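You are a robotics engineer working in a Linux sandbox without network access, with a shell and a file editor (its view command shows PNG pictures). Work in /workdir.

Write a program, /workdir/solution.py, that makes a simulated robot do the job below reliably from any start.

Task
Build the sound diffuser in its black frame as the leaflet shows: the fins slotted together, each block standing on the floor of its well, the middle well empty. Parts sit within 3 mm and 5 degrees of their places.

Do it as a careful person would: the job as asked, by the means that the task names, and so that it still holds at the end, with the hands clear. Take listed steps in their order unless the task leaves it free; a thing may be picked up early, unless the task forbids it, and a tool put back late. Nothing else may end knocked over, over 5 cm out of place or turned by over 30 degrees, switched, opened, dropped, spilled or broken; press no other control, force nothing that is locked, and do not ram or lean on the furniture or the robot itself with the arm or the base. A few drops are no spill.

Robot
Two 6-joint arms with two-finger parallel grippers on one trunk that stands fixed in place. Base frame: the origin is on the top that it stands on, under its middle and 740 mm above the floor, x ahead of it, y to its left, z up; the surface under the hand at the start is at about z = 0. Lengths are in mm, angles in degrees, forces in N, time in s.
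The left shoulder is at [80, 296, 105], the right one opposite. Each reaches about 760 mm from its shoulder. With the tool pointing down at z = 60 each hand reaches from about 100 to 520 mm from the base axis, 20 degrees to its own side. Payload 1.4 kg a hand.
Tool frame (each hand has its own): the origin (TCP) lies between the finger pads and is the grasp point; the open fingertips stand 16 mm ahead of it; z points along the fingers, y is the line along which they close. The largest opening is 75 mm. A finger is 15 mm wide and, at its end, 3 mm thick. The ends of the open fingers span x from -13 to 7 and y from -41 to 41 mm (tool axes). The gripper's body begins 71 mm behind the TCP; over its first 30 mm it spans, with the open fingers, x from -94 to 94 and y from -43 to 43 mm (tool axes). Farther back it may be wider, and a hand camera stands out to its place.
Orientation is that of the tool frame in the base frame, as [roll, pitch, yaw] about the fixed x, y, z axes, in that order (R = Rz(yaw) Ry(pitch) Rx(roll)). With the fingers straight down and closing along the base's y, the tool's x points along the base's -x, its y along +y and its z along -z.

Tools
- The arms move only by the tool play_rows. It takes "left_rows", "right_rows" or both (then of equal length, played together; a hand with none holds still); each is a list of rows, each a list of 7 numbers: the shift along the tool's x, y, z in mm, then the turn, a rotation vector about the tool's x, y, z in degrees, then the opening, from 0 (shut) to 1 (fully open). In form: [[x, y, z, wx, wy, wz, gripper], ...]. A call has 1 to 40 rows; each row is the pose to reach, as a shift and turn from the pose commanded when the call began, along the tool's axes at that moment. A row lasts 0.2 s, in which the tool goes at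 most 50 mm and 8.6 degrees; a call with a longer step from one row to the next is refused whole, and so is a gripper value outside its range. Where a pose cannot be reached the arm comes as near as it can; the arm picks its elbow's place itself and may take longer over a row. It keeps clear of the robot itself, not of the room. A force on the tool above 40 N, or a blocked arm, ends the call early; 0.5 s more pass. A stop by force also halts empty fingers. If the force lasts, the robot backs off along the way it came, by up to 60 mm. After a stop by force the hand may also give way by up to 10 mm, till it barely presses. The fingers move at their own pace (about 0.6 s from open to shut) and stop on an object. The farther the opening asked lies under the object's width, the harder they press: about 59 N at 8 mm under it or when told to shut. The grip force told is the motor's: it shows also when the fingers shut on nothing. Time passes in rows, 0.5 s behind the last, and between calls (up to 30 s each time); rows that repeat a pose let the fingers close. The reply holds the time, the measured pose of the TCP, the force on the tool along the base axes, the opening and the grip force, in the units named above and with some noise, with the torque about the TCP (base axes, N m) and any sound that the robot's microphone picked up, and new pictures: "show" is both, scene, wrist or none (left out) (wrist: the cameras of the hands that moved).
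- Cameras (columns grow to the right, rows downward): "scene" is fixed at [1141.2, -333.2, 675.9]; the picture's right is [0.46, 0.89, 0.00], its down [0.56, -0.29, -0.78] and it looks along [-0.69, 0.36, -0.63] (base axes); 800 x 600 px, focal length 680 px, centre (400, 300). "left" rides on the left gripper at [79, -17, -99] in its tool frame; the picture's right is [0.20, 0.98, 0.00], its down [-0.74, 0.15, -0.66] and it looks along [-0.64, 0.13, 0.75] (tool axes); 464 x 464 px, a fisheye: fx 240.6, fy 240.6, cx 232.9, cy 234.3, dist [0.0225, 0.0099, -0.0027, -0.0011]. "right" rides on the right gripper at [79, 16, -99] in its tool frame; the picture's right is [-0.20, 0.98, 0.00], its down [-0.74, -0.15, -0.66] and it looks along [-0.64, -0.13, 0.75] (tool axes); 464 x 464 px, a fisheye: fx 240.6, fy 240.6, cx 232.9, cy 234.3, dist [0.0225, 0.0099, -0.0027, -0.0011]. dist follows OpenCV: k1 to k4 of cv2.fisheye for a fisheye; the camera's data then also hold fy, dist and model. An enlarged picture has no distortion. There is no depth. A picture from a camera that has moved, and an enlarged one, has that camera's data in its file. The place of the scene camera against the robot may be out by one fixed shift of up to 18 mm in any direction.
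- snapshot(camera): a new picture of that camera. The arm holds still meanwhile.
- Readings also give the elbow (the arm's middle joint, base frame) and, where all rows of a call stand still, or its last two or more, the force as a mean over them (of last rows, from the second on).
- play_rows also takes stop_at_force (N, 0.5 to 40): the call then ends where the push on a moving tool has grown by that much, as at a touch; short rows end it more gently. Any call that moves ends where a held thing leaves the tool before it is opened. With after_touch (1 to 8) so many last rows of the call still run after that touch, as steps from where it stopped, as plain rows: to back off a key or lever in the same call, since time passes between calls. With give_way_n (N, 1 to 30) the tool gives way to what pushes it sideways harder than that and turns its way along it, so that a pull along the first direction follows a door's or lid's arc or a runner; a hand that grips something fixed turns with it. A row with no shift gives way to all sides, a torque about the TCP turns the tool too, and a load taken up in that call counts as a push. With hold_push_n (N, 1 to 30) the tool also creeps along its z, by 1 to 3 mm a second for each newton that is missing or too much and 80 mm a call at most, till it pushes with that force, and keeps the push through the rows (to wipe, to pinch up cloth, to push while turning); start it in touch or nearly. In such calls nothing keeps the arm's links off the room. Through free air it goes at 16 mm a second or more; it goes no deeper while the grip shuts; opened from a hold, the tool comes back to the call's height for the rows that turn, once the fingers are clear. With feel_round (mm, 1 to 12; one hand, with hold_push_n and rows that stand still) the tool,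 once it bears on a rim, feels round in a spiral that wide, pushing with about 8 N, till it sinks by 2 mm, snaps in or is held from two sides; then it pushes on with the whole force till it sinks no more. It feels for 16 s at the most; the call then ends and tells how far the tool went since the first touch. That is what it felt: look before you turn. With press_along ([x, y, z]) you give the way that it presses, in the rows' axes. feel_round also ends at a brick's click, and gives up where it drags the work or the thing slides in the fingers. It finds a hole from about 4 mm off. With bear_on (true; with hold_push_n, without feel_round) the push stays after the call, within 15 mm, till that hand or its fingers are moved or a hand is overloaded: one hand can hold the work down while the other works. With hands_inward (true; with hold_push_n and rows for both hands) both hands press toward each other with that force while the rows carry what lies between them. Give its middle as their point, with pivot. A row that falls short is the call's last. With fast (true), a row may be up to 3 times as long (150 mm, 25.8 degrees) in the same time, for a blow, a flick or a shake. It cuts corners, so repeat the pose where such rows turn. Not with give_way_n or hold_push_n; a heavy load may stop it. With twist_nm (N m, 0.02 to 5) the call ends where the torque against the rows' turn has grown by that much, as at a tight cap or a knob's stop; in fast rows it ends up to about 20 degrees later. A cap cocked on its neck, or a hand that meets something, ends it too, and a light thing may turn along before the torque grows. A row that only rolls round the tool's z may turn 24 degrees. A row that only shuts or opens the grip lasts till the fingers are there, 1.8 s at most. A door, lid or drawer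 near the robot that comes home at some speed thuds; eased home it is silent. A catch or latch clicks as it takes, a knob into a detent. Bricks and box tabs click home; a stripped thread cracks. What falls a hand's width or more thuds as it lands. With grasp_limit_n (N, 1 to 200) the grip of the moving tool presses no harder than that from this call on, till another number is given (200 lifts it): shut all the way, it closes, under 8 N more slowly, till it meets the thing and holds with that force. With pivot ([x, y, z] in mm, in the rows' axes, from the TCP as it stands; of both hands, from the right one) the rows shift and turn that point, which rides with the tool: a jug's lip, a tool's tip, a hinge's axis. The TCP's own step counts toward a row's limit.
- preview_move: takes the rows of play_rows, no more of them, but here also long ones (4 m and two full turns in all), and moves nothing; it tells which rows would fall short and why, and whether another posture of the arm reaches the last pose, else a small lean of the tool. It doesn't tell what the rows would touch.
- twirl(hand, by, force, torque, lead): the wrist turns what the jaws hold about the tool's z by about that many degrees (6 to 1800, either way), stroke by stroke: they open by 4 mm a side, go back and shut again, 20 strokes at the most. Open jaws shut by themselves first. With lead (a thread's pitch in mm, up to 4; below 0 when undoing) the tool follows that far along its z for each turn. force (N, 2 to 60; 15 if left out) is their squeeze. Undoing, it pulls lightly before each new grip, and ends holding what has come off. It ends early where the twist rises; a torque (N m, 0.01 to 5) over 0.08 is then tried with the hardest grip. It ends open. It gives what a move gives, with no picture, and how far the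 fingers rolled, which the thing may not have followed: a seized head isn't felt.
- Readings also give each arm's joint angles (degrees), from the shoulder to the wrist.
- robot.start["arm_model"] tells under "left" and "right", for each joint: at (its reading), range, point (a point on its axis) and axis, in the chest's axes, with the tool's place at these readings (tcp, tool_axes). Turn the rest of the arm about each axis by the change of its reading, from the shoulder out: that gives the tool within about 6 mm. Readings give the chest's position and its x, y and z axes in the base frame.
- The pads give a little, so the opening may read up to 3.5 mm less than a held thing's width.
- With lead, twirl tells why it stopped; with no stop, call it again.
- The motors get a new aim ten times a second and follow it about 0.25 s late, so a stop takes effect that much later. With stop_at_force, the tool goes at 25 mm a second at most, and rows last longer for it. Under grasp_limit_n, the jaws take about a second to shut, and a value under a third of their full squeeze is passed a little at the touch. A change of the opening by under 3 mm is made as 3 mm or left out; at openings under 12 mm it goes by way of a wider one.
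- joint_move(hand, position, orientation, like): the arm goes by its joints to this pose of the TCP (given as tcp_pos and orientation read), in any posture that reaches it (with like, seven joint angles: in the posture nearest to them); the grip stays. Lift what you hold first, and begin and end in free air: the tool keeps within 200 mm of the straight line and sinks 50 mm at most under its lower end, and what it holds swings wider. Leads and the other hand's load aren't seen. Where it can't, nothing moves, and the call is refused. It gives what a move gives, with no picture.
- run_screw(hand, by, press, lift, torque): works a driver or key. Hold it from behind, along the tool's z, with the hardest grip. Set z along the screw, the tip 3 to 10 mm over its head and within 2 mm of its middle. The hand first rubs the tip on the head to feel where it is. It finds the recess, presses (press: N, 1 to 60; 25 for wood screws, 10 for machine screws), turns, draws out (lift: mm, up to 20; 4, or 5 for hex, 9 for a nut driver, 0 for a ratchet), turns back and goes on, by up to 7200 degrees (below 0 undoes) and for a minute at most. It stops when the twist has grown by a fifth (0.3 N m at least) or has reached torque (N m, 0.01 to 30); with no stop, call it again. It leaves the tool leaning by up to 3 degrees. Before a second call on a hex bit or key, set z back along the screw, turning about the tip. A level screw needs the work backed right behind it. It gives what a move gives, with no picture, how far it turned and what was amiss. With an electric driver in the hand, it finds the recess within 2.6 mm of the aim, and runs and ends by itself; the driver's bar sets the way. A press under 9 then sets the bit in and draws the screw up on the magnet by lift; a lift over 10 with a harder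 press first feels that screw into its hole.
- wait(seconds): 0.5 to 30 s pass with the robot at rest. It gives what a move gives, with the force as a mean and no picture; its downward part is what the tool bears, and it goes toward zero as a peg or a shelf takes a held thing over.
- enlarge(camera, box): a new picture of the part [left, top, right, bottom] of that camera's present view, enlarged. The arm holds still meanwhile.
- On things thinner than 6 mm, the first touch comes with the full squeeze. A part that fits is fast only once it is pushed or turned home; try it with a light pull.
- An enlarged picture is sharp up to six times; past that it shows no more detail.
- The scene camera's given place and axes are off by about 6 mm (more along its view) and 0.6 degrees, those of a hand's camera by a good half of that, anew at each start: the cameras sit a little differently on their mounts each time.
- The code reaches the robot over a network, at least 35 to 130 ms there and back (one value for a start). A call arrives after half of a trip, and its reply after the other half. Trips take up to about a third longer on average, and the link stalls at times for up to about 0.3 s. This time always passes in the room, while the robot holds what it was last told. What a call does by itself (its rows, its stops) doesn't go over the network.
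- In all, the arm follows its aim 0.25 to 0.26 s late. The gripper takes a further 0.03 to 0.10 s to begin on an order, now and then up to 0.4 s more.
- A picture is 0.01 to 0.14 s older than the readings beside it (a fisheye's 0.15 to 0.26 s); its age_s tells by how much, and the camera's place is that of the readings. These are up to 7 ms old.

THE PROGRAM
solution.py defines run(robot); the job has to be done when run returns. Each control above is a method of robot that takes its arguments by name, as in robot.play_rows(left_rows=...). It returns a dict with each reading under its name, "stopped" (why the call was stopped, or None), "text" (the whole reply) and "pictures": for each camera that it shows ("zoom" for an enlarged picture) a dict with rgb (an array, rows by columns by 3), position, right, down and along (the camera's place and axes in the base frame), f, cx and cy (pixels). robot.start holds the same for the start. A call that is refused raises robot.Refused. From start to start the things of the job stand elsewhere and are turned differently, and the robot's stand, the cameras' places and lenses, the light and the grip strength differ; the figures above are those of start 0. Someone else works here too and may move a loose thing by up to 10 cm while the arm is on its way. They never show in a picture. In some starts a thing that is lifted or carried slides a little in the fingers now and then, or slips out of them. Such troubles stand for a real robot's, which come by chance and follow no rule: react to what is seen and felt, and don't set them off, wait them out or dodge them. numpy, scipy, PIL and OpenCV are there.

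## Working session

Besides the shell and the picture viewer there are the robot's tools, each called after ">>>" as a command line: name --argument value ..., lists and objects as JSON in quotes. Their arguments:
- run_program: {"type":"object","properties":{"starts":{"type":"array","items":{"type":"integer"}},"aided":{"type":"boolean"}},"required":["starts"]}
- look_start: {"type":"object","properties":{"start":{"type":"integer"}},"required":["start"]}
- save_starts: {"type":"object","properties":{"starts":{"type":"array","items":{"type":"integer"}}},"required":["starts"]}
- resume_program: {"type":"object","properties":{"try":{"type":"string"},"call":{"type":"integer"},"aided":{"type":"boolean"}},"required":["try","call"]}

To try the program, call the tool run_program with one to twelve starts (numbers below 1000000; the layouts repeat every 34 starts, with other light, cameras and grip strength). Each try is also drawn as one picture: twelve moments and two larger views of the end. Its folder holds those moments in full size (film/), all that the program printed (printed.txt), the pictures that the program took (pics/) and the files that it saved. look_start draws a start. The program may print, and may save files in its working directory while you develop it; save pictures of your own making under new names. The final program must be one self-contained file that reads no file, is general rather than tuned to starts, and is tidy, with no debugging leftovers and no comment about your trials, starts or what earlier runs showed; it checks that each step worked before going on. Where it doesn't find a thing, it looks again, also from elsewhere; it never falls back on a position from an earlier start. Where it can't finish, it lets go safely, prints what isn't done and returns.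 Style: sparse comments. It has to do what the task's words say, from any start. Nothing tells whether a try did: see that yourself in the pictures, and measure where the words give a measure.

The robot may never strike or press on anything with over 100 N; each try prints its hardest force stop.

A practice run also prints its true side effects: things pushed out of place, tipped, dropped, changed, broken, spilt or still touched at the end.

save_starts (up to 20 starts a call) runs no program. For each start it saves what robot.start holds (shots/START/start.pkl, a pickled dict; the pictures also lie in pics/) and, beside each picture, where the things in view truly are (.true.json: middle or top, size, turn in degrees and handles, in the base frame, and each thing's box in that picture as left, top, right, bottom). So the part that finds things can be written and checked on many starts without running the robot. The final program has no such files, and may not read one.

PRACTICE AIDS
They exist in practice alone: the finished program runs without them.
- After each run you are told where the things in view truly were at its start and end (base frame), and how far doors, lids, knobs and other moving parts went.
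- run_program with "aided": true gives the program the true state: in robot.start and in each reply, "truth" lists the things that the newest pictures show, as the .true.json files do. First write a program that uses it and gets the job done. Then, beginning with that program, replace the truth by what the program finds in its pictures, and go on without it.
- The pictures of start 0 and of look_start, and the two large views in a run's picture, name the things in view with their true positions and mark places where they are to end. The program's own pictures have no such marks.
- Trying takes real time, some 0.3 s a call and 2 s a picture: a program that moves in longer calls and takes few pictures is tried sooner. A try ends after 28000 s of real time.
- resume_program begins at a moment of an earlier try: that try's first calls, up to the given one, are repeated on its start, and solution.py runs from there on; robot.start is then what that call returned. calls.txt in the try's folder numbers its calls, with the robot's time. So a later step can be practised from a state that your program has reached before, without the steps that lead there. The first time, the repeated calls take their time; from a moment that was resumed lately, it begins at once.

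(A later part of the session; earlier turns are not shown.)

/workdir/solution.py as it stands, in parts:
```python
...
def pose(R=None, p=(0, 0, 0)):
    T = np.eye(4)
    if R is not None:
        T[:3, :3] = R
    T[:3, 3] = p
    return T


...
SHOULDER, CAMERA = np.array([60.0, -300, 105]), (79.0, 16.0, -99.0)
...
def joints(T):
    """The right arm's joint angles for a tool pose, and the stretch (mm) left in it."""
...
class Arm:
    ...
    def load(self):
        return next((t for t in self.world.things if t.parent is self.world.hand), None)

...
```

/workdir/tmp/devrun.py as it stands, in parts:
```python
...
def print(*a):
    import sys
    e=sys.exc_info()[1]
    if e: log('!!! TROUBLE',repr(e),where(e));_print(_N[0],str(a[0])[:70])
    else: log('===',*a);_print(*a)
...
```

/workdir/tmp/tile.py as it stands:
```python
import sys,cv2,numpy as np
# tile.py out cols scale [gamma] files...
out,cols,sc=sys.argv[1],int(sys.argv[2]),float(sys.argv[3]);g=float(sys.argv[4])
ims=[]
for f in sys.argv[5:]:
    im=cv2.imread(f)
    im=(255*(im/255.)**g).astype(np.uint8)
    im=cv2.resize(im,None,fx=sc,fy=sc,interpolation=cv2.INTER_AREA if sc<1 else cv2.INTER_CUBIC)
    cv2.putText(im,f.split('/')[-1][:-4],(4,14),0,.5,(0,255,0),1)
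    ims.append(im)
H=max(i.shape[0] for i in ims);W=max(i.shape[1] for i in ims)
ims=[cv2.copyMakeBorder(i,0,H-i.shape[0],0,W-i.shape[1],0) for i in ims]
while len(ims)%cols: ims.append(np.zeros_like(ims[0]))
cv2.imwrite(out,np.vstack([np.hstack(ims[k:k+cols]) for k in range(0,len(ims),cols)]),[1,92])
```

>>> run_program --starts '[227,228,229,230,231,232,233,234,236,237,238,239]'

```text
start 227: the program ran to its end; ended at 1030 s after 500 calls; force stops 0; side effects: none; picture: runs/071_start227/film.png
truly, at the start (base frame, mm): diffuser frame middle [497.0, -11.0, 18.0], turned 1.0 degrees; long fin middle [760.0, 37.0, 22.0], turned 0.0 degrees; long fin middle [760.0, 75.0, 22.0], turned 0.0 degrees; short fin middle [760.0, -115.0, 22.0], turned 0.0 degrees; short fin middle [760.0, -77.0, 22.0], turned 0.0 degrees; short fin middle [760.0, -39.0, 22.0], turned 0.0 degrees; short fin middle [760.0, -1.0, 22.0], turned 0.0 degrees; maple diffuser block middle [334.0, -209.0, 25.0], turned 8.0 degrees; maple diffuser block middle [393.0, -204.0, 25.0], turned 26.0 degrees; maple diffuser block middle [250.0, -159.0, 25.0], turned 15.0 degrees; maple diffuser block middle [335.0, -113.0, 25.0], turned 0.0 degrees; bamboo diffuser block middle [395.0, -126.0, 34.0], turned 22.0 degrees; bamboo diffuser block middle [209.0, -37.0, 34.0], turned -20.0 degrees; bamboo diffuser block middle [91.0, -40.0, 34.0], turned 22.0 degrees; padauk diffuser block middle [283.0, -48.0, 43.0], turned 106.0 degrees; padauk diffuser block middle [241.0, 61.0, 43.0], turned 2.0 degrees
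truly, at the end (base frame, mm): diffuser frame middle [478.0, -14.0, 18.0], turned -4.0 degrees; long fin middle [480.0, 6.0, 35.0], turned -4.0 degrees; long fin middle [477.0, -35.0, 35.0], turned -4.0 degrees; short fin middle [498.0, -16.0, 35.0], turned 86.0 degrees; short fin middle [457.0, -13.0, 35.0], turned 86.0 degrees; short fin middle [417.0, -10.0, 35.0], turned 87.0 degrees; maple diffuser block middle [560.0, -20.0, 43.0], turned -4.0 degrees; maple diffuser block middle [516.0, -58.0, 43.0], turned -4.0 degrees; maple diffuser block middle [440.0, 29.0, 43.0], turned -4.0 degrees; maple diffuser block middle [435.0, -53.0, 43.0], turned -4.0 degrees; bamboo diffuser block middle [396.0, -9.0, 52.0], turned 86.0 degrees; bamboo diffuser block middle [475.0, -55.0, 52.0], turned -94.0 degrees; bamboo diffuser block middle [522.0, 24.0, 52.0], turned -94.0 degrees; padauk diffuser block middle [563.0, 21.0, 61.0], turned 87.0 degrees; padauk diffuser block middle [399.0, 32.0, 61.0], turned -4.0 degrees; padauk diffuser block middle [519.0, -17.0, 61.0], turned -4.0 degrees
Setback: a maple part has swung round in the fingers
Setback: stopped in row 4 (right hand): the held thing left the tool; the commanded pose is now the measured one
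Setback: stopped in row 1 (right hand): the held thing left the tool; the commanded pose is now the measured one
The diffuser is built.

start 228: the program ran to its end; ended at 783 s after 382 calls; force stops 0; side effects: none; picture: runs/071_start228/film.png
truly, at the start (base frame, mm): diffuser frame middle [501.0, -98.0, 18.0], turned 7.0 degrees; long fin middle [760.0, 37.0, 22.0], turned 0.0 degrees; long fin middle [760.0, 75.0, 22.0], turned 0.0 degrees; short fin middle [760.0, -115.0, 22.0], turned 0.0 degrees; short fin middle [760.0, -77.0, 22.0], turned 0.0 degrees; short fin middle [760.0, -39.0, 22.0], turned 0.0 degrees; short fin middle [760.0, -1.0, 22.0], turned 0.0 degrees; maple diffuser block middle [339.0, -171.0, 25.0], turned -22.0 degrees; maple diffuser block middle [265.0, -233.0, 25.0], turned -28.0 degrees; maple diffuser block middle [274.0, -121.0, 25.0], turned 38.0 degrees; maple diffuser block middle [336.0, -51.0, 25.0], turned 2.0 degrees; bamboo diffuser block middle [270.0, -44.0, 34.0], turned 16.0 degrees; bamboo diffuser block middle [195.0, -51.0, 34.0], turned -6.0 degrees; bamboo diffuser block middle [109.0, -35.0, 34.0], turned -11.0 degrees; padauk diffuser block middle [417.0, 73.0, 43.0], turned -22.0 degrees; padauk diffuser block middle [273.0, 24.0, 43.0], turned 0.0 degrees
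truly, at the end (base frame, mm): diffuser frame middle [497.0, -112.0, 18.0], turned -4.0 degrees; long fin middle [499.0, -92.0, 35.0], turned -4.0 degrees; long fin middle [495.0, -133.0, 35.0], turned -4.0 degrees; short fin middle [558.0, -117.0, 35.0], turned 86.0 degrees; short fin middle [517.0, -114.0, 35.0], turned 86.0 degrees; short fin middle [477.0, -111.0, 35.0], turned 86.0 degrees; short fin middle [436.0, -108.0, 35.0], turned 86.0 degrees; maple diffuser block middle [459.0, -69.0, 43.0], turned -94.0 degrees; maple diffuser block middle [579.0, -119.0, 43.0], turned -94.0 degrees; maple diffuser block middle [535.0, -157.0, 43.0], turned -4.0 degrees; maple diffuser block middle [453.0, -150.0, 43.0], turned -4.0 degrees; bamboo diffuser block middle [415.0, -106.0, 52.0], turned -4.0 degrees; bamboo diffuser block middle [494.0, -154.0, 52.0], turned -94.0 degrees; bamboo diffuser block middle [541.0, -75.0, 52.0], turned -95.0 degrees; padauk diffuser block middle [419.0, -66.0, 61.0], turned -94.0 degrees; padauk diffuser block middle [538.0, -116.0, 61.0], turned -95.0 degrees
The diffuser is built.

start 229: the program ran to its end; ended at 787 s after 384 calls; force stops 0; side effects: none; picture: runs/071_start229/film.png
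truly, at the start (base frame, mm): diffuser frame middle [510.0, -97.0, 18.0], turned 21.0 degrees; long fin middle [760.0, 37.0, 22.0], turned 0.0 degrees; long fin middle [760.0, 75.0, 22.0], turned 0.0 degrees; short fin middle [760.0, -115.0, 22.0], turned 0.0 degrees; short fin middle [760.0, -77.0, 22.0], turned 0.0 degrees; short fin middle [760.0, -39.0, 22.0], turned 0.0 degrees; short fin middle [760.0, -1.0, 22.0], turned 0.0 degrees; maple diffuser block middle [313.0, -183.0, 25.0], turned 26.0 degrees; maple diffuser block middle [290.0, -109.0, 25.0], turned -7.0 degrees; maple diffuser block middle [207.0, -196.0, 25.0], turned 16.0 degrees; maple diffuser block middle [343.0, -54.0, 25.0], turned 9.0 degrees; bamboo diffuser block middle [272.0, -41.0, 34.0], turned -24.0 degrees; bamboo diffuser block middle [169.0, 42.0, 34.0], turned -12.0 degrees; bamboo diffuser block middle [189.0, -45.0, 34.0], turned 21.0 degrees; padauk diffuser block middle [336.0, 22.0, 43.0], turned 4.0 degrees; padauk diffuser block middle [254.0, 92.0, 43.0], turned 20.0 degrees
truly, at the end (base frame, mm): diffuser frame middle [497.0, -109.0, 18.0], turned -2.0 degrees; long fin middle [498.0, -89.0, 35.0], turned -2.0 degrees; long fin middle [496.0, -130.0, 35.0], turned -2.0 degrees; short fin middle [559.0, -112.0, 35.0], turned 87.0 degrees; short fin middle [518.0, -111.0, 35.0], turned 88.0 degrees; short fin middle [477.0, -109.0, 35.0], turned 88.0 degrees; short fin middle [436.0, -107.0, 35.0], turned 88.0 degrees; maple diffuser block middle [536.0, -153.0, 43.0], turned -2.0 degrees; maple diffuser block middle [458.0, -68.0, 43.0], turned -92.0 degrees; maple diffuser block middle [580.0, -114.0, 43.0], turned -92.0 degrees; maple diffuser block middle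 [455.0, -149.0, 43.0], turned -2.0 degrees; bamboo diffuser block middle [496.0, -151.0, 52.0], turned -92.0 degrees; bamboo diffuser block middle [415.0, -107.0, 52.0], turned -92.0 degrees; bamboo diffuser block middle [540.0, -71.0, 52.0], turned -3.0 degrees; padauk diffuser block middle [538.0, -112.0, 61.0], turned -93.0 degrees; padauk diffuser block middle [417.0, -66.0, 61.0], turned -92.0 degrees
The diffuser is built.

start 230: the program ran to its end; ended at 857 s after 399 calls; force stops 0; side effects: none; picture: runs/071_start230/film.png
truly, at the start (base frame, mm): diffuser frame middle [511.0, -12.0, 18.0], turned -3.0 degrees; long fin middle [760.0, 37.0, 22.0], turned 0.0 degrees; long fin middle [760.0, 75.0, 22.0], turned 0.0 degrees; short fin middle [760.0, -115.0, 22.0], turned 0.0 degrees; short fin middle [760.0, -77.0, 22.0], turned 0.0 degrees; short fin middle [760.0, -39.0, 22.0], turned 0.0 degrees; short fin middle [760.0, -1.0, 22.0], turned 0.0 degrees; maple diffuser block middle [337.0, -122.0, 25.0], turned -34.0 degrees; maple diffuser block middle [250.0, -194.0, 25.0], turned 9.0 degrees; maple diffuser block middle [184.0, -157.0, 25.0], turned 25.0 degrees; maple diffuser block middle [429.0, -136.0, 25.0], turned -23.0 degrees; bamboo diffuser block middle [259.0, -40.0, 34.0], turned 13.0 degrees; bamboo diffuser block middle [179.0, -47.0, 34.0], turned 4.0 degrees; bamboo diffuser block middle [83.0, -136.0, 34.0], turned 13.0 degrees; padauk diffuser block middle [337.0, 47.0, 43.0], turned 17.0 degrees; padauk diffuser block middle [257.0, 28.0, 43.0], turned -13.0 degrees
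truly, at the end (base frame, mm): diffuser frame middle [515.0, -15.0, 18.0], turned -8.0 degrees; long fin middle [517.0, 5.0, 35.0], turned -8.0 degrees; long fin middle [512.0, -36.0, 35.0], turned -8.0 degrees; short fin middle [576.0, -24.0, 35.0], turned 82.0 degrees; short fin middle [535.0, -18.0, 35.0], turned 82.0 degrees; short fin middle [494.0, -13.0, 35.0], turned 82.0 degrees; short fin middle [454.0, -8.0, 35.0], turned 83.0 degrees; maple diffuser block middle [479.0, 30.0, 43.0], turned -97.0 degrees; maple diffuser block middle [550.0, -62.0, 43.0], turned -8.0 degrees; maple diffuser block middle [596.0, -27.0, 43.0], turned -8.0 degrees; maple diffuser block middle [469.0, -51.0, 43.0], turned -98.0 degrees; bamboo diffuser block middle [434.0, -5.0, 52.0], turned -8.0 degrees; bamboo diffuser block middle [509.0, -56.0, 52.0], turned -98.0 degrees; bamboo diffuser block middle [561.0, 19.0, 52.0], turned -8.0 degrees; padauk diffuser block middle [439.0, 35.0, 61.0], turned -98.0 degrees; padauk diffuser block middle [555.0, -21.0, 61.0], turned -98.0 degrees
The diffuser is built.

start 231: the program ran to its end; ended at 894 s after 429 calls; force stops 0; side effects: none; picture: runs/071_start231/film.png
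truly, at the start (base frame, mm): diffuser frame middle [503.0, -92.0, 18.0], turned -6.0 degrees; long fin middle [760.0, 37.0, 22.0], turned 0.0 degrees; long fin middle [760.0, 75.0, 22.0], turned 0.0 degrees; short fin middle [760.0, -115.0, 22.0], turned 0.0 degrees; short fin middle [760.0, -77.0, 22.0], turned 0.0 degrees; short fin middle [760.0, -39.0, 22.0], turned 0.0 degrees; short fin middle [760.0, -1.0, 22.0], turned 0.0 degrees; maple diffuser block middle [328.0, -103.0, 25.0], turned -2.0 degrees; maple diffuser block middle [333.0, -204.0, 25.0], turned 21.0 degrees; maple diffuser block middle [248.0, -110.0, 25.0], turned 2.0 degrees; maple diffuser block middle [323.0, -33.0, 25.0], turned 13.0 degrees; bamboo diffuser block middle [245.0, -167.0, 34.0], turned 7.0 degrees; bamboo diffuser block middle [258.0, -23.0, 34.0], turned -38.0 degrees; bamboo diffuser block middle [111.0, -111.0, 34.0], turned -27.0 degrees; padauk diffuser block middle [338.0, 26.0, 43.0], turned -4.0 degrees; padauk diffuser block middle [259.0, 52.0, 43.0], turned -34.0 degrees
truly, at the end (base frame, mm): diffuser frame middle [505.0, -108.0, 18.0], turned -10.0 degrees; long fin middle [509.0, -88.0, 35.0], turned -10.0 degrees; long fin middle [501.0, -129.0, 35.0], turned -10.0 degrees; short fin middle [566.0, -119.0, 35.0], turned 80.0 degrees; short fin middle [525.0, -112.0, 35.0], turned 80.0 degrees; short fin middle [485.0, -105.0, 35.0], turned 80.0 degrees; short fin middle [445.0, -98.0, 35.0], turned 80.0 degrees; maple diffuser block middle [472.0, -61.0, 43.0], turned -10.0 degrees; maple diffuser block middle [538.0, -156.0, 43.0], turned -10.0 degrees; maple diffuser block middle [586.0, -123.0, 43.0], turned -100.0 degrees; maple diffuser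 block middle [457.0, -142.0, 43.0], turned -100.0 degrees; bamboo diffuser block middle [552.0, -75.0, 52.0], turned -10.0 degrees; bamboo diffuser block middle [424.0, -94.0, 52.0], turned -100.0 degrees; bamboo diffuser block middle [498.0, -149.0, 52.0], turned -100.0 degrees; padauk diffuser block middle [431.0, -54.0, 61.0], turned -100.0 degrees; padauk diffuser block middle [545.0, -116.0, 61.0], turned -100.0 degrees
Setback: a bamboo block does not go in
The diffuser is built.

start 232: the program ran to its end; ended at 1109 s after 546 calls; force stops 0; side effects: none; picture: runs/071_start232/film.png
truly, at the start (base frame, mm): diffuser frame middle [499.0, -29.0, 18.0], turned 8.0 degrees; long fin middle [760.0, 37.0, 22.0], turned 0.0 degrees; long fin middle [760.0, 75.0, 22.0], turned 0.0 degrees; short fin middle [760.0, -115.0, 22.0], turned 0.0 degrees; short fin middle [760.0, -77.0, 22.0], turned 0.0 degrees; short fin middle [760.0, -39.0, 22.0], turned 0.0 degrees; short fin middle [760.0, -1.0, 22.0], turned 0.0 degrees; maple diffuser block middle [412.0, -238.0, 25.0], turned -22.0 degrees; maple diffuser block middle [284.0, -195.0, 25.0], turned 30.0 degrees; maple diffuser block middle [233.0, -127.0, 25.0], turned -6.0 degrees; maple diffuser block middle [331.0, -41.0, 25.0], turned 10.0 degrees; bamboo diffuser block middle [275.0, -37.0, 34.0], turned 5.0 degrees; bamboo diffuser block middle [221.0, -45.0, 34.0], turned 1.0 degrees; bamboo diffuser block middle [135.0, -102.0, 34.0], turned -17.0 degrees; padauk diffuser block middle [322.0, 38.0, 43.0], turned -7.0 degrees; padauk diffuser block middle [263.0, 49.0, 43.0], turned 5.0 degrees
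truly, at the end (base frame, mm): diffuser frame middle [512.0, -40.0, 18.0], turned -6.0 degrees; long fin middle [514.0, -20.0, 35.0], turned -6.0 degrees; long fin middle [509.0, -61.0, 35.0], turned -6.0 degrees; short fin middle [573.0, -47.0, 35.0], turned 84.0 degrees; short fin middle [532.0, -43.0, 35.0], turned 84.0 degrees; short fin middle [491.0, -38.0, 35.0], turned 84.0 degrees; short fin middle [451.0, -34.0, 35.0], turned 84.0 degrees; maple diffuser block middle [466.0, -77.0, 43.0], turned -6.0 degrees; maple diffuser block middle [548.0, -86.0, 43.0], turned -6.0 degrees; maple diffuser block middle [594.0, -49.0, 43.0], turned -96.0 degrees; maple diffuser block middle [475.0, 5.0, 43.0], turned -6.0 degrees; bamboo diffuser block middle [430.0, -32.0, 52.0], turned -96.0 degrees; bamboo diffuser block middle [507.0, -81.0, 52.0], turned -6.0 degrees; bamboo diffuser block middle [557.0, -4.0, 52.0], turned -97.0 degrees; padauk diffuser block middle [435.0, 8.0, 61.0], turned -96.0 degrees; padauk diffuser block middle [552.0, -45.0, 61.0], turned -6.0 degrees
Setback: a fin does not go in
Setback: the frame is not where it was
Setback: the frame is not where it was
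Setback: the frame is not where it was
Setback: the frame is not where it was
The diffuser is built.

start 233: the program ran to its end; ended at 884 s after 418 calls; force stops 0; side effects: none; picture: runs/071_start233/film.png
truly, at the start (base frame, mm): diffuser frame middle [495.0, -22.0, 18.0], turned -16.0 degrees; long fin middle [760.0, 37.0, 22.0], turned 0.0 degrees; long fin middle [760.0, 75.0, 22.0], turned 0.0 degrees; short fin middle [760.0, -115.0, 22.0], turned 0.0 degrees; short fin middle [760.0, -77.0, 22.0], turned 0.0 degrees; short fin middle [760.0, -39.0, 22.0], turned 0.0 degrees; short fin middle [760.0, -1.0, 22.0], turned 0.0 degrees; maple diffuser block middle [456.0, -211.0, 25.0], turned -11.0 degrees; maple diffuser block middle [351.0, -190.0, 25.0], turned -19.0 degrees; maple diffuser block middle [172.0, -40.0, 25.0], turned -1.0 degrees; maple diffuser block middle [299.0, -108.0, 25.0], turned 23.0 degrees; bamboo diffuser block middle [258.0, -46.0, 34.0], turned 1.0 degrees; bamboo diffuser block middle [281.0, -174.0, 34.0], turned -17.0 degrees; bamboo diffuser block middle [76.0, -64.0, 34.0], turned 1.0 degrees; padauk diffuser block middle [325.0, 14.0, 43.0], turned 10.0 degrees; padauk diffuser block middle [269.0, 18.0, 43.0], turned 5.0 degrees
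truly, at the end (base frame, mm): diffuser frame middle [539.0, -46.0, 18.0], turned -21.0 degrees; long fin middle [546.0, -27.0, 35.0], turned -21.0 degrees; long fin middle [531.0, -65.0, 35.0], turned -21.0 degrees; short fin middle [596.0, -69.0, 35.0], turned 68.0 degrees; short fin middle [558.0, -54.0, 35.0], turned 68.0 degrees; short fin middle [520.0, -39.0, 35.0], turned 69.0 degrees; short fin middle [482.0, -24.0, 35.0], turned 69.0 degrees; maple diffuser block middle [561.0, -99.0, 43.0], turned -21.0 degrees; maple diffuser block middle [615.0, -77.0, 43.0], turned -112.0 degrees; maple diffuser block middle [515.0, 8.0, 43.0], turned -111.0 degrees; maple diffuser block middle [485.0, -69.0, 43.0], turned -21.0 degrees; bamboo diffuser block middle [462.0, -16.0, 52.0], turned -111.0 degrees; bamboo diffuser block middle [524.0, -84.0, 52.0], turned -112.0 degrees; bamboo diffuser block middle [591.0, -23.0, 52.0], turned -112.0 degrees; padauk diffuser block middle [477.0, 22.0, 61.0], turned -21.0 degrees; padauk diffuser block middle [577.0, -61.0, 61.0], turned -22.0 degrees
Setback: the frame is not where it was
The diffuser is built.

start 234: the program ran to its end; ended at 522 s after 252 calls; force stops 0; side effects: none; picture: runs/071_start234/film.png
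truly, at the start (base frame, mm): diffuser frame middle [508.0, -58.0, 18.0], turned -5.0 degrees; long fin middle [760.0, 37.0, 22.0], turned 0.0 degrees; long fin middle [760.0, 75.0, 22.0], turned 0.0 degrees; short fin middle [760.0, -115.0, 22.0], turned 0.0 degrees; short fin middle [760.0, -77.0, 22.0], turned 0.0 degrees; short fin middle [760.0, -39.0, 22.0], turned 0.0 degrees; short fin middle [760.0, -1.0, 22.0], turned 0.0 degrees; maple diffuser block middle [340.0, -194.0, 25.0], turned 19.0 degrees; maple diffuser block middle [294.0, -122.0, 25.0], turned -8.0 degrees; maple diffuser block middle [172.0, -86.0, 25.0], turned -27.0 degrees; maple diffuser block middle [333.0, -46.0, 25.0], turned 24.0 degrees; bamboo diffuser block middle [266.0, -35.0, 34.0], turned -3.0 degrees; bamboo diffuser block middle [182.0, -9.0, 34.0], turned -8.0 degrees; bamboo diffuser block middle [100.0, -72.0, 34.0], turned -7.0 degrees; padauk diffuser block middle [320.0, 96.0, 43.0], turned 35.0 degrees; padauk diffuser block middle [255.0, 48.0, 43.0], turned -25.0 degrees
truly, at the end (base frame, mm): diffuser frame middle [485.0, -214.0, 18.0], turned -9.0 degrees; long fin middle [489.0, -194.0, 35.0], turned -9.0 degrees; long fin middle [482.0, -235.0, 35.0], turned -9.0 degrees; short fin middle [546.0, -224.0, 35.0], turned 81.0 degrees; short fin middle [505.0, -218.0, 35.0], turned 81.0 degrees; short fin middle [465.0, -211.0, 35.0], turned 81.0 degrees; short fin middle [424.0, -204.0, 35.0], turned 81.0 degrees; maple diffuser block middle [307.0, -137.0, 25.0], turned 33.0 degrees; maple diffuser block middle [362.0, -344.0, 25.0], turned -98.0 degrees; maple diffuser block middle [566.0, -227.0, 43.0], turned -99.0 degrees; maple diffuser block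 middle [333.0, -46.0, 25.0], turned 24.0 degrees; bamboo diffuser block middle [266.0, -35.0, 34.0], turned -3.0 degrees; bamboo diffuser block middle [182.0, -9.0, 34.0], turned -8.0 degrees; bamboo diffuser block middle [100.0, -72.0, 34.0], turned -7.0 degrees; padauk diffuser block middle [320.0, 96.0, 43.0], turned 35.0 degrees; padauk diffuser block middle [255.0, 48.0, 43.0], turned -25.0 degrees
Setback: a maple part has swung round in the fingers
Setback: a maple block does not go in
Setback: stopped in row 9 (right hand): the arm was blocked (forearm on something outside); the commanded pose is now the measured one
Setback: a pose is out of reach
Setback: a pose is out of reach
Setback: a pose is out of reach
Setback: a pose is out of reach
Setback: a pose is out of reach
Not done. Parts still to be placed: 3 maple, 3 bamboo, 3 padauk, 4 walnut

start 236: the program ran to its end; ended at 866 s after 410 calls; force stops 0; side effects: none; picture: runs/071_start236/film.png
truly, at the start (base frame, mm): diffuser frame middle [518.0, -51.0, 18.0], turned -2.0 degrees; long fin middle [760.0, 37.0, 22.0], turned 0.0 degrees; long fin middle [760.0, 75.0, 22.0], turned 0.0 degrees; short fin middle [760.0, -115.0, 22.0], turned 0.0 degrees; short fin middle [760.0, -77.0, 22.0], turned 0.0 degrees; short fin middle [760.0, -39.0, 22.0], turned 0.0 degrees; short fin middle [760.0, -1.0, 22.0], turned 0.0 degrees; maple diffuser block middle [355.0, -117.0, 25.0], turned 29.0 degrees; maple diffuser block middle [341.0, -198.0, 25.0], turned 14.0 degrees; maple diffuser block middle [265.0, -147.0, 25.0], turned -6.0 degrees; maple diffuser block middle [314.0, -51.0, 25.0], turned 7.0 degrees; bamboo diffuser block middle [251.0, -26.0, 34.0],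 turned -9.0 degrees; bamboo diffuser block middle [194.0, -43.0, 34.0], turned -4.0 degrees; bamboo diffuser block middle [101.0, -129.0, 34.0], turned 0.0 degrees; padauk diffuser block middle [339.0, 20.0, 43.0], turned 11.0 degrees; padauk diffuser block middle [260.0, 76.0, 43.0], turned 7.0 degrees
truly, at the end (base frame, mm): diffuser frame middle [506.0, -66.0, 18.0], turned -6.0 degrees; long fin middle [508.0, -46.0, 35.0], turned -6.0 degrees; long fin middle [504.0, -86.0, 35.0], turned -6.0 degrees; short fin middle [567.0, -72.0, 35.0], turned 84.0 degrees; short fin middle [526.0, -68.0, 35.0], turned 84.0 degrees; short fin middle [486.0, -64.0, 35.0], turned 85.0 degrees; short fin middle [445.0, -60.0, 35.0], turned 85.0 degrees; maple diffuser block middle [588.0, -74.0, 43.0], turned -96.0 degrees; maple diffuser block middle [469.0, -21.0, 43.0], turned -5.0 degrees; maple diffuser block middle [542.0, -111.0, 43.0], turned -6.0 degrees; maple diffuser block middle [461.0, -103.0, 43.0], turned -6.0 degrees; bamboo diffuser block middle [424.0, -58.0, 52.0], turned -96.0 degrees; bamboo diffuser block middle [502.0, -107.0, 52.0], turned -6.0 degrees; bamboo diffuser block middle [550.0, -29.0, 52.0], turned -6.0 degrees; padauk diffuser block middle [428.0, -18.0, 61.0], turned -5.0 degrees; padauk diffuser block middle [547.0, -70.0, 61.0], turned -6.0 degrees
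The diffuser is built.

start 237: the program ran to its end; ended at 930 s after 439 calls; force stops 0; side effects: none; picture: runs/071_start237/film.png
truly, at the start (base frame, mm): diffuser frame middle [512.0, -11.0, 18.0], turned -3.0 degrees; long fin middle [760.0, 37.0, 22.0], turned 0.0 degrees; long fin middle [760.0, 75.0, 22.0], turned 0.0 degrees; short fin middle [760.0, -115.0, 22.0], turned 0.0 degrees; short fin middle [760.0, -77.0, 22.0], turned 0.0 degrees; short fin middle [760.0, -39.0, 22.0], turned 0.0 degrees; short fin middle [760.0, -1.0, 22.0], turned 0.0 degrees; maple diffuser block middle [428.0, -194.0, 25.0], turned 37.0 degrees; maple diffuser block middle [291.0, -118.0, 25.0], turned 9.0 degrees; maple diffuser block middle [194.0, -179.0, 25.0], turned -14.0 degrees; maple diffuser block middle [362.0, -159.0, 25.0], turned -15.0 degrees; bamboo diffuser block middle [251.0, -45.0, 34.0], turned 12.0 degrees; bamboo diffuser block middle [192.0, 25.0, 34.0], turned 22.0 degrees; bamboo diffuser block middle [83.0, -96.0, 34.0], turned 24.0 degrees; padauk diffuser block middle [321.0, 40.0, 43.0], turned -2.0 degrees; padauk diffuser block middle [262.0, 25.0, 43.0], turned -2.0 degrees
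truly, at the end (base frame, mm): diffuser frame middle [512.0, -17.0, 18.0], turned -6.0 degrees; long fin middle [514.0, 3.0, 35.0], turned -6.0 degrees; long fin middle [510.0, -38.0, 35.0], turned -6.0 degrees; short fin middle [573.0, -24.0, 35.0], turned 83.0 degrees; short fin middle [533.0, -20.0, 35.0], turned 84.0 degrees; short fin middle [492.0, -15.0, 35.0], turned 84.0 degrees; short fin middle [451.0, -11.0, 35.0], turned 84.0 degrees; maple diffuser block middle [467.0, -54.0, 43.0], turned -6.0 degrees; maple diffuser block middle [476.0, 28.0, 43.0], turned -6.0 degrees; maple diffuser block middle [594.0, -27.0, 43.0], turned -97.0 degrees; maple diffuser block middle [548.0, -63.0, 43.0], turned -96.0 degrees; bamboo diffuser block middle [508.0, -58.0, 52.0], turned -6.0 degrees; bamboo diffuser block middle [431.0, -9.0, 52.0], turned -6.0 degrees; bamboo diffuser block middle [558.0, 19.0, 52.0], turned -97.0 degrees; padauk diffuser block middle [553.0, -22.0, 61.0], turned -97.0 degrees; padauk diffuser block middle [598.0, 14.0, 61.0], turned -96.0 degrees
Setback: a maple part is not where it was
The diffuser is built.

start 238: the program ran to its end; ended at 795 s after 390 calls; force stops 0; side effects: none; picture: runs/071_start238/film.png
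truly, at the start (base frame, mm): diffuser frame middle [489.0, -79.0, 18.0], turned 5.0 degrees; long fin middle [760.0, 37.0, 22.0], turned 0.0 degrees; long fin middle [760.0, 75.0, 22.0], turned 0.0 degrees; short fin middle [760.0, -115.0, 22.0], turned 0.0 degrees; short fin middle [760.0, -77.0, 22.0], turned 0.0 degrees; short fin middle [760.0, -39.0, 22.0], turned 0.0 degrees; short fin middle [760.0, -1.0, 22.0], turned 0.0 degrees; maple diffuser block middle [335.0, -172.0, 25.0], turned 7.0 degrees; maple diffuser block middle [269.0, -200.0, 25.0], turned 3.0 degrees; maple diffuser block middle [157.0, -147.0, 25.0], turned -20.0 degrees; maple diffuser block middle [313.0, -112.0, 25.0], turned 12.0 degrees; bamboo diffuser block middle [251.0, -53.0, 34.0], turned 0.0 degrees; bamboo diffuser block middle [193.0, -33.0, 34.0], turned -8.0 degrees; bamboo diffuser block middle [120.0, -29.0, 34.0], turned 9.0 degrees; padauk diffuser block middle [405.0, 77.0, 43.0], turned -14.0 degrees; padauk diffuser block middle [258.0, 27.0, 43.0], turned -8.0 degrees
truly, at the end (base frame, mm): diffuser frame middle [497.0, -94.0, 18.0], turned -5.0 degrees; long fin middle [499.0, -74.0, 35.0], turned -5.0 degrees; long fin middle [495.0, -115.0, 35.0], turned -5.0 degrees; short fin middle [558.0, -100.0, 35.0], turned 85.0 degrees; short fin middle [518.0, -97.0, 35.0], turned 85.0 degrees; short fin middle [477.0, -93.0, 35.0], turned 85.0 degrees; short fin middle [436.0, -89.0, 35.0], turned 85.0 degrees; maple diffuser block middle [460.0, -50.0, 43.0], turned -5.0 degrees; maple diffuser block middle [534.0, -139.0, 43.0], turned -5.0 degrees; maple diffuser block middle [579.0, -103.0, 43.0], turned -5.0 degrees; maple diffuser block middle [453.0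, -132.0, 43.0], turned -5.0 degrees; bamboo diffuser block middle [416.0, -87.0, 52.0], turned -95.0 degrees; bamboo diffuser block middle [493.0, -136.0, 52.0], turned -95.0 degrees; bamboo diffuser block middle [542.0, -58.0, 52.0], turned -96.0 degrees; padauk diffuser block middle [419.0, -47.0, 61.0], turned -95.0 degrees; padauk diffuser block middle [538.0, -99.0, 61.0], turned -95.0 degrees
The diffuser is built.

start 239: the program ran to its end; ended at 818 s after 402 calls; force stops 0; side effects: none; picture: runs/071_start239/film.png
truly, at the start (base frame, mm): diffuser frame middle [513.0, -19.0, 18.0], turned -5.0 degrees; long fin middle [760.0, 37.0, 22.0], turned 0.0 degrees; long fin middle [760.0, 75.0, 22.0], turned 0.0 degrees; short fin middle [760.0, -115.0, 22.0], turned 0.0 degrees; short fin middle [760.0, -77.0, 22.0], turned 0.0 degrees; short fin middle [760.0, -39.0, 22.0], turned 0.0 degrees; short fin middle [760.0, -1.0, 22.0], turned 0.0 degrees; maple diffuser block middle [310.0, -174.0, 25.0], turned 34.0 degrees; maple diffuser block middle [245.0, -181.0, 25.0], turned 0.0 degrees; maple diffuser block middle [173.0, -186.0, 25.0], turned 22.0 degrees; maple diffuser block middle [324.0, -103.0, 25.0], turned 17.0 degrees; bamboo diffuser block middle [273.0, -44.0, 34.0], turned -5.0 degrees; bamboo diffuser block middle [270.0, 88.0, 34.0], turned -35.0 degrees; bamboo diffuser block middle [123.0, -122.0, 34.0], turned -20.0 degrees; padauk diffuser block middle [338.0, 21.0, 43.0], turned -2.0 degrees; padauk diffuser block middle [280.0, 20.0, 43.0], turned -1.0 degrees
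truly, at the end (base frame, mm): diffuser frame middle [512.0, -28.0, 18.0], turned -9.0 degrees; long fin middle [515.0, -8.0, 35.0], turned -9.0 degrees; long fin middle [508.0, -48.0, 35.0], turned -9.0 degrees; short fin middle [572.0, -38.0, 35.0], turned 80.0 degrees; short fin middle [531.0, -31.0, 35.0], turned 80.0 degrees; short fin middle [491.0, -25.0, 35.0], turned 81.0 degrees; short fin middle [451.0, -18.0, 35.0], turned 81.0 degrees; maple diffuser block middle [478.0, 19.0, 43.0], turned -9.0 degrees; maple diffuser block middle [545.0, -75.0, 43.0], turned -9.0 degrees; maple diffuser block middle [593.0, -42.0, 43.0], turned -100.0 degrees; maple diffuser block middle [464.0, -62.0, 43.0], turned -10.0 degrees; bamboo diffuser block middle [505.0, -69.0, 52.0], turned -99.0 degrees; bamboo diffuser block middle [431.0, -15.0, 52.0], turned -99.0 degrees; bamboo diffuser block middle [559.0, 6.0, 52.0], turned -10.0 degrees; padauk diffuser block middle [437.0, 25.0, 61.0], turned -100.0 degrees; padauk diffuser block middle [552.0, -35.0, 61.0], turned -10.0 degrees
The diffuser is built.
```

```bash
cd /workdir; ls runs/071_start234 runs/071_start234/pics | head -30; ls runs/071_start234/pics | tail -30; tail -75 runs/071_start234/calls.txt | cut -c1-220
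```

```text
runs/071_start234:
calls.txt
film
film.png
pics
printed.txt
solution.py

runs/071_start234/pics:
000_left.json
000_left.png
000_right.json
000_right.png
000_scene.json
000_scene.png
006_right.json
006_right.png
009_right.json
009_right.png
012_right.json
012_right.png
015_right.json
015_right.png
022_right.json
022_right.png
025_right.json
025_right.png
033_right.json
033_right.png
039_right.json
243_right.json
243_right.png
249_right.json
249_right.png
251_right.json
251_right.png
253_right.json
253_right.png
255_right.json
255_right.png
257_right.json
257_right.png
260_right.json
260_right.png
262_right.json
262_right.png
264_right.json
264_right.png
266_right.json
266_right.png
272_right.json
272_right.png
275_right.json
275_right.png
277_right.json
277_right.png
279_right.json
279_right.png
288_right.json
288_right.png
178 357.7 s play_rows
179 362.2 s play_rows
180 363.1 s play_rows
181 364.9 s play_rows
182 366.4 s play_rows
183 367.5 s play_rows
184 372.9 s play_rows
185 373.7 s play_rows
186 375.8 s play_rows
187 376.6 s play_rows
188 383.7 s play_rows
189 384.5 s play_rows
190 386.2 s play_rows
191 389.1 s play_rows
192 389.9 s joint_move
193 393.4 s play_rows
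194 394.2 s play_rows
195 399.7 s play_rows
196 400.5 s play_rows
197 405.1 s play_rows
198 405.9 s play_rows
199 411.0 s play_rows
200 411.8 s play_rows
201 413.9 s play_rows
202 415.3 s play_rows
203 416.6 s play_rows
204 419.8 s play_rows
205 420.6 s play_rows
206 422.5 s play_rows
207 423.7 s play_rows
208 424.8 s play_rows
209 433.1 s play_rows
210 433.9 s play_rows
211 436.0 s play_rows
212 436.8 s play_rows
213 443.9 s play_rows
214 444.7 s play_rows
215 446.8 s play_rows
216 447.6 s play_rows
217 449.1 s play_rows
218 449.9 s play_rows
219 457.3 s play_rows
220 458.1 s play_rows
221 460.4 s play_rows
222 461.2 s play_rows
223 462.7 s play_rows
224 463.5 s play_rows
225 470.6 s play_rows
226 471.4 s play_rows
227 473.5 s play_rows
228 474.4 s play_rows
229 476.0 s play_rows
230 476.8 s joint_move
231 479.3 s play_rows
232 480.1 s play_rows
233 485.1 s play_rows
234 485.9 s play_rows
235 490.9 s play_rows
236 491.8 s play_rows
237 497.2 s play_rows
238 498.1 s play_rows
239 500.8 s play_rows
240 501.7 s play_rows
241 502.5 s play_rows
242 503.3 s play_rows
243 504.1 s play_rows
244 505.0 s play_rows
245 512.5 s play_rows
246 513.3 s play_rows
247 515.0 s play_rows
248 515.8 s play_rows
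249 516.8 s play_rows
250 518.0 s play_rows
251 519.0 s play_rows
252 521.7 s play_rows
```

View /workdir/runs/071_start234/film.png

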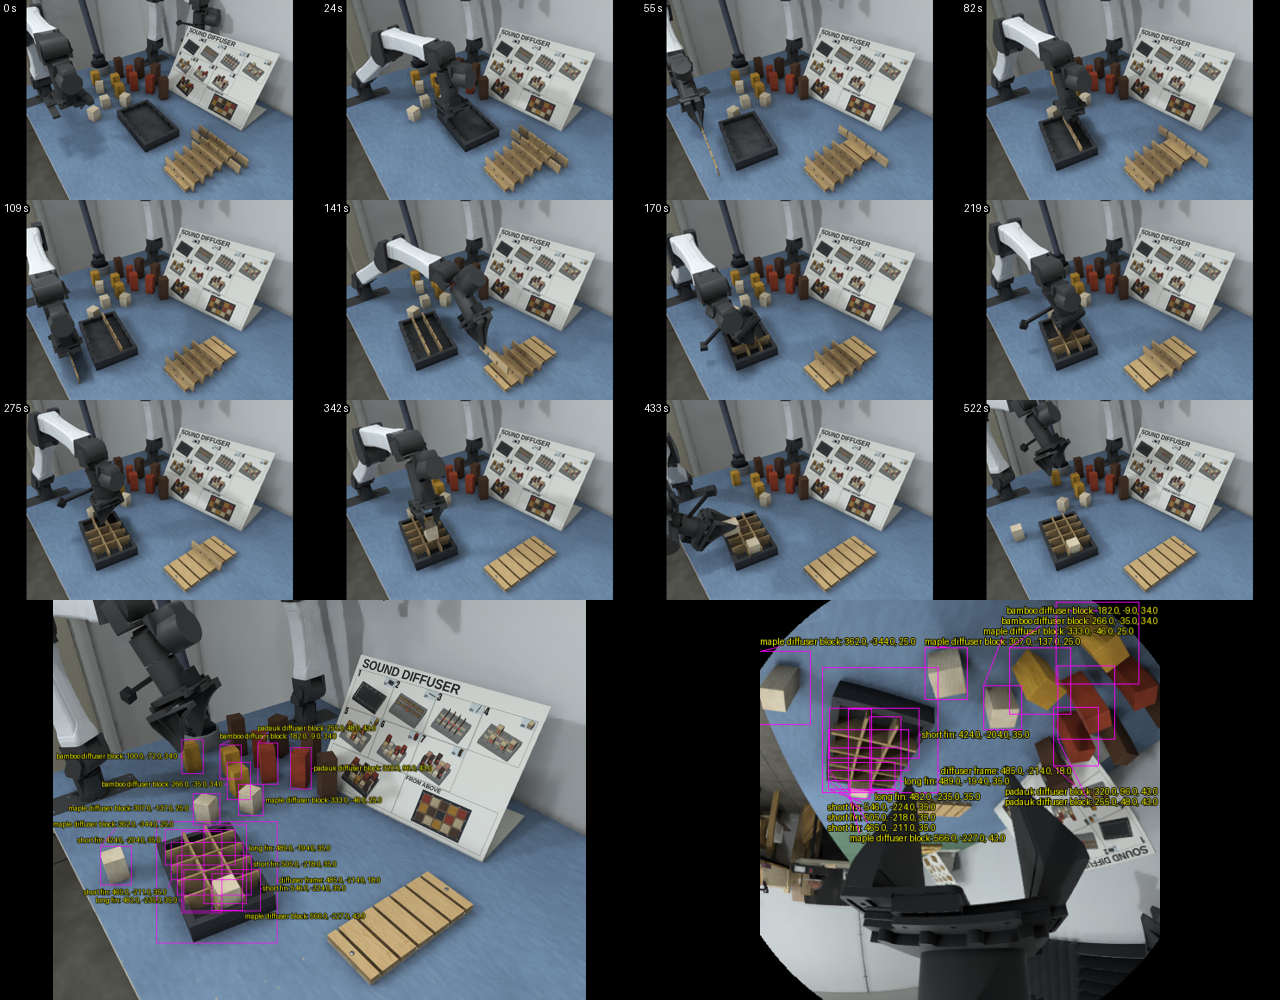

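```bash
cd /workdir && python - <<'E'
import json,glob,numpy as np
exec(open('solution.py').read())
for f in sorted(glob.glob('runs/071_start234/pics/*_right.json'))[-26:]:
    j=json.load(open(f))
    c=j.get('camera',j)
    R=np.stack([c['right'],c['down'],c['along']],1)
    M=np.array([[-0.20,0.98,0],[-0.74,-0.15,-0.66],[-0.64,-0.13,0.75]]).T
    u,_,vt=np.linalg.svd(R@M.T);Rt=u@vt
    T=pose(Rt,np.array(c['position'])-Rt@CAMERA)
    print(f[-14:],T[:3,3].round(),joints(T)[0].round(),round(joints(T)[1]))
E
python tmp/tile.py tmp/a.jpg 5 0.62 0.9 $(ls runs/071_start234/pics/*_right.png | tail -20)
```

```text
207_right.json [ 562. -233.  107.] [ 7. 39. 57. 57. 91. 15.] 36
209_right.json [ 561. -225.   69.] [10. 40. 65. 50. 98. 16.] 50
213_right.json [ 562. -224.  109.] [10. 41. 54. 59. 98. 16.] 32
216_right.json [ 295. -120.   94.] [ 38.   1. 109.  58.  80. -45.] 169
221_right.json [ 515. -264.  140.] [ 5. 42. 43. 80. 94. 12.] 17
223_right.json [ 509. -264.  112.] [ 6. 29. 72. 57. 96. 13.] 65
226_right.json [ 516. -259.   69.] [ 6. 38. 66. 60. 95. 13.] 53
231_right.json [ 334. -194.  268.] [-2. -7. 89. 80. 62. 71.] 107
233_right.json [311. -39. 321.] [31.  2. 68. 81. 71. 97.] 57
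236_right.json [527. -90. 249.] [12. 23. 65. 51. 68. 85.] 51
238_right.json [ 364. -345.   78.] [ -8.   1. 114.  47.  90.  -1.] 184
243_right.json [ 325. -199.   67.] [ 21. -23. 143.  19.  89.  -2.] 294
249_right.json [ 513. -267.  134.] [-16.  45.  62.  82.  40.  78.] 44
251_right.json [ 508. -267.  105.] [-16.  40.  77.  65.  40.  77.] 76
253_right.json [ 515. -262.   85.] [-16.  46.  73.  68.  38.  79.] 68
255_right.json [ 515. -266.  119.] [-16.  46.  64.  79.  41.  78.] 48
257_right.json [ 509. -266.  106.] [-16.  40.  76.  65.  40.  78.] 75
260_right.json [ 518. -259.   83.] [-15.  48.  70.  70.  37.  76.] 60
262_right.json [ 515. -266.  118.] [-15.  46.  63.  79.  41.  78.] 47
264_right.json [ 509. -266.  107.] [-16.  39.  76.  65.  40.  78.] 75
266_right.json [ 514. -263.   85.] [-16.  45.  75.  66.  37.  81.] 73
272_right.json [ 335. -192.  267.] [-2. -8. 89. 79. 62. 72.] 108
275_right.json [311. -38. 322.] [31.  2. 68. 80. 70. 97.] 58
277_right.json [525. -90. 249.] [12. 23. 66. 52. 67. 85.] 52
279_right.json [ 217. -121.   72.] [ 16.  23. 115.  77.  51.  41.] 187
288_right.json [ 273. -156.   37.] [ 34. -11. 135.  34.  90.  -1.] 263
```

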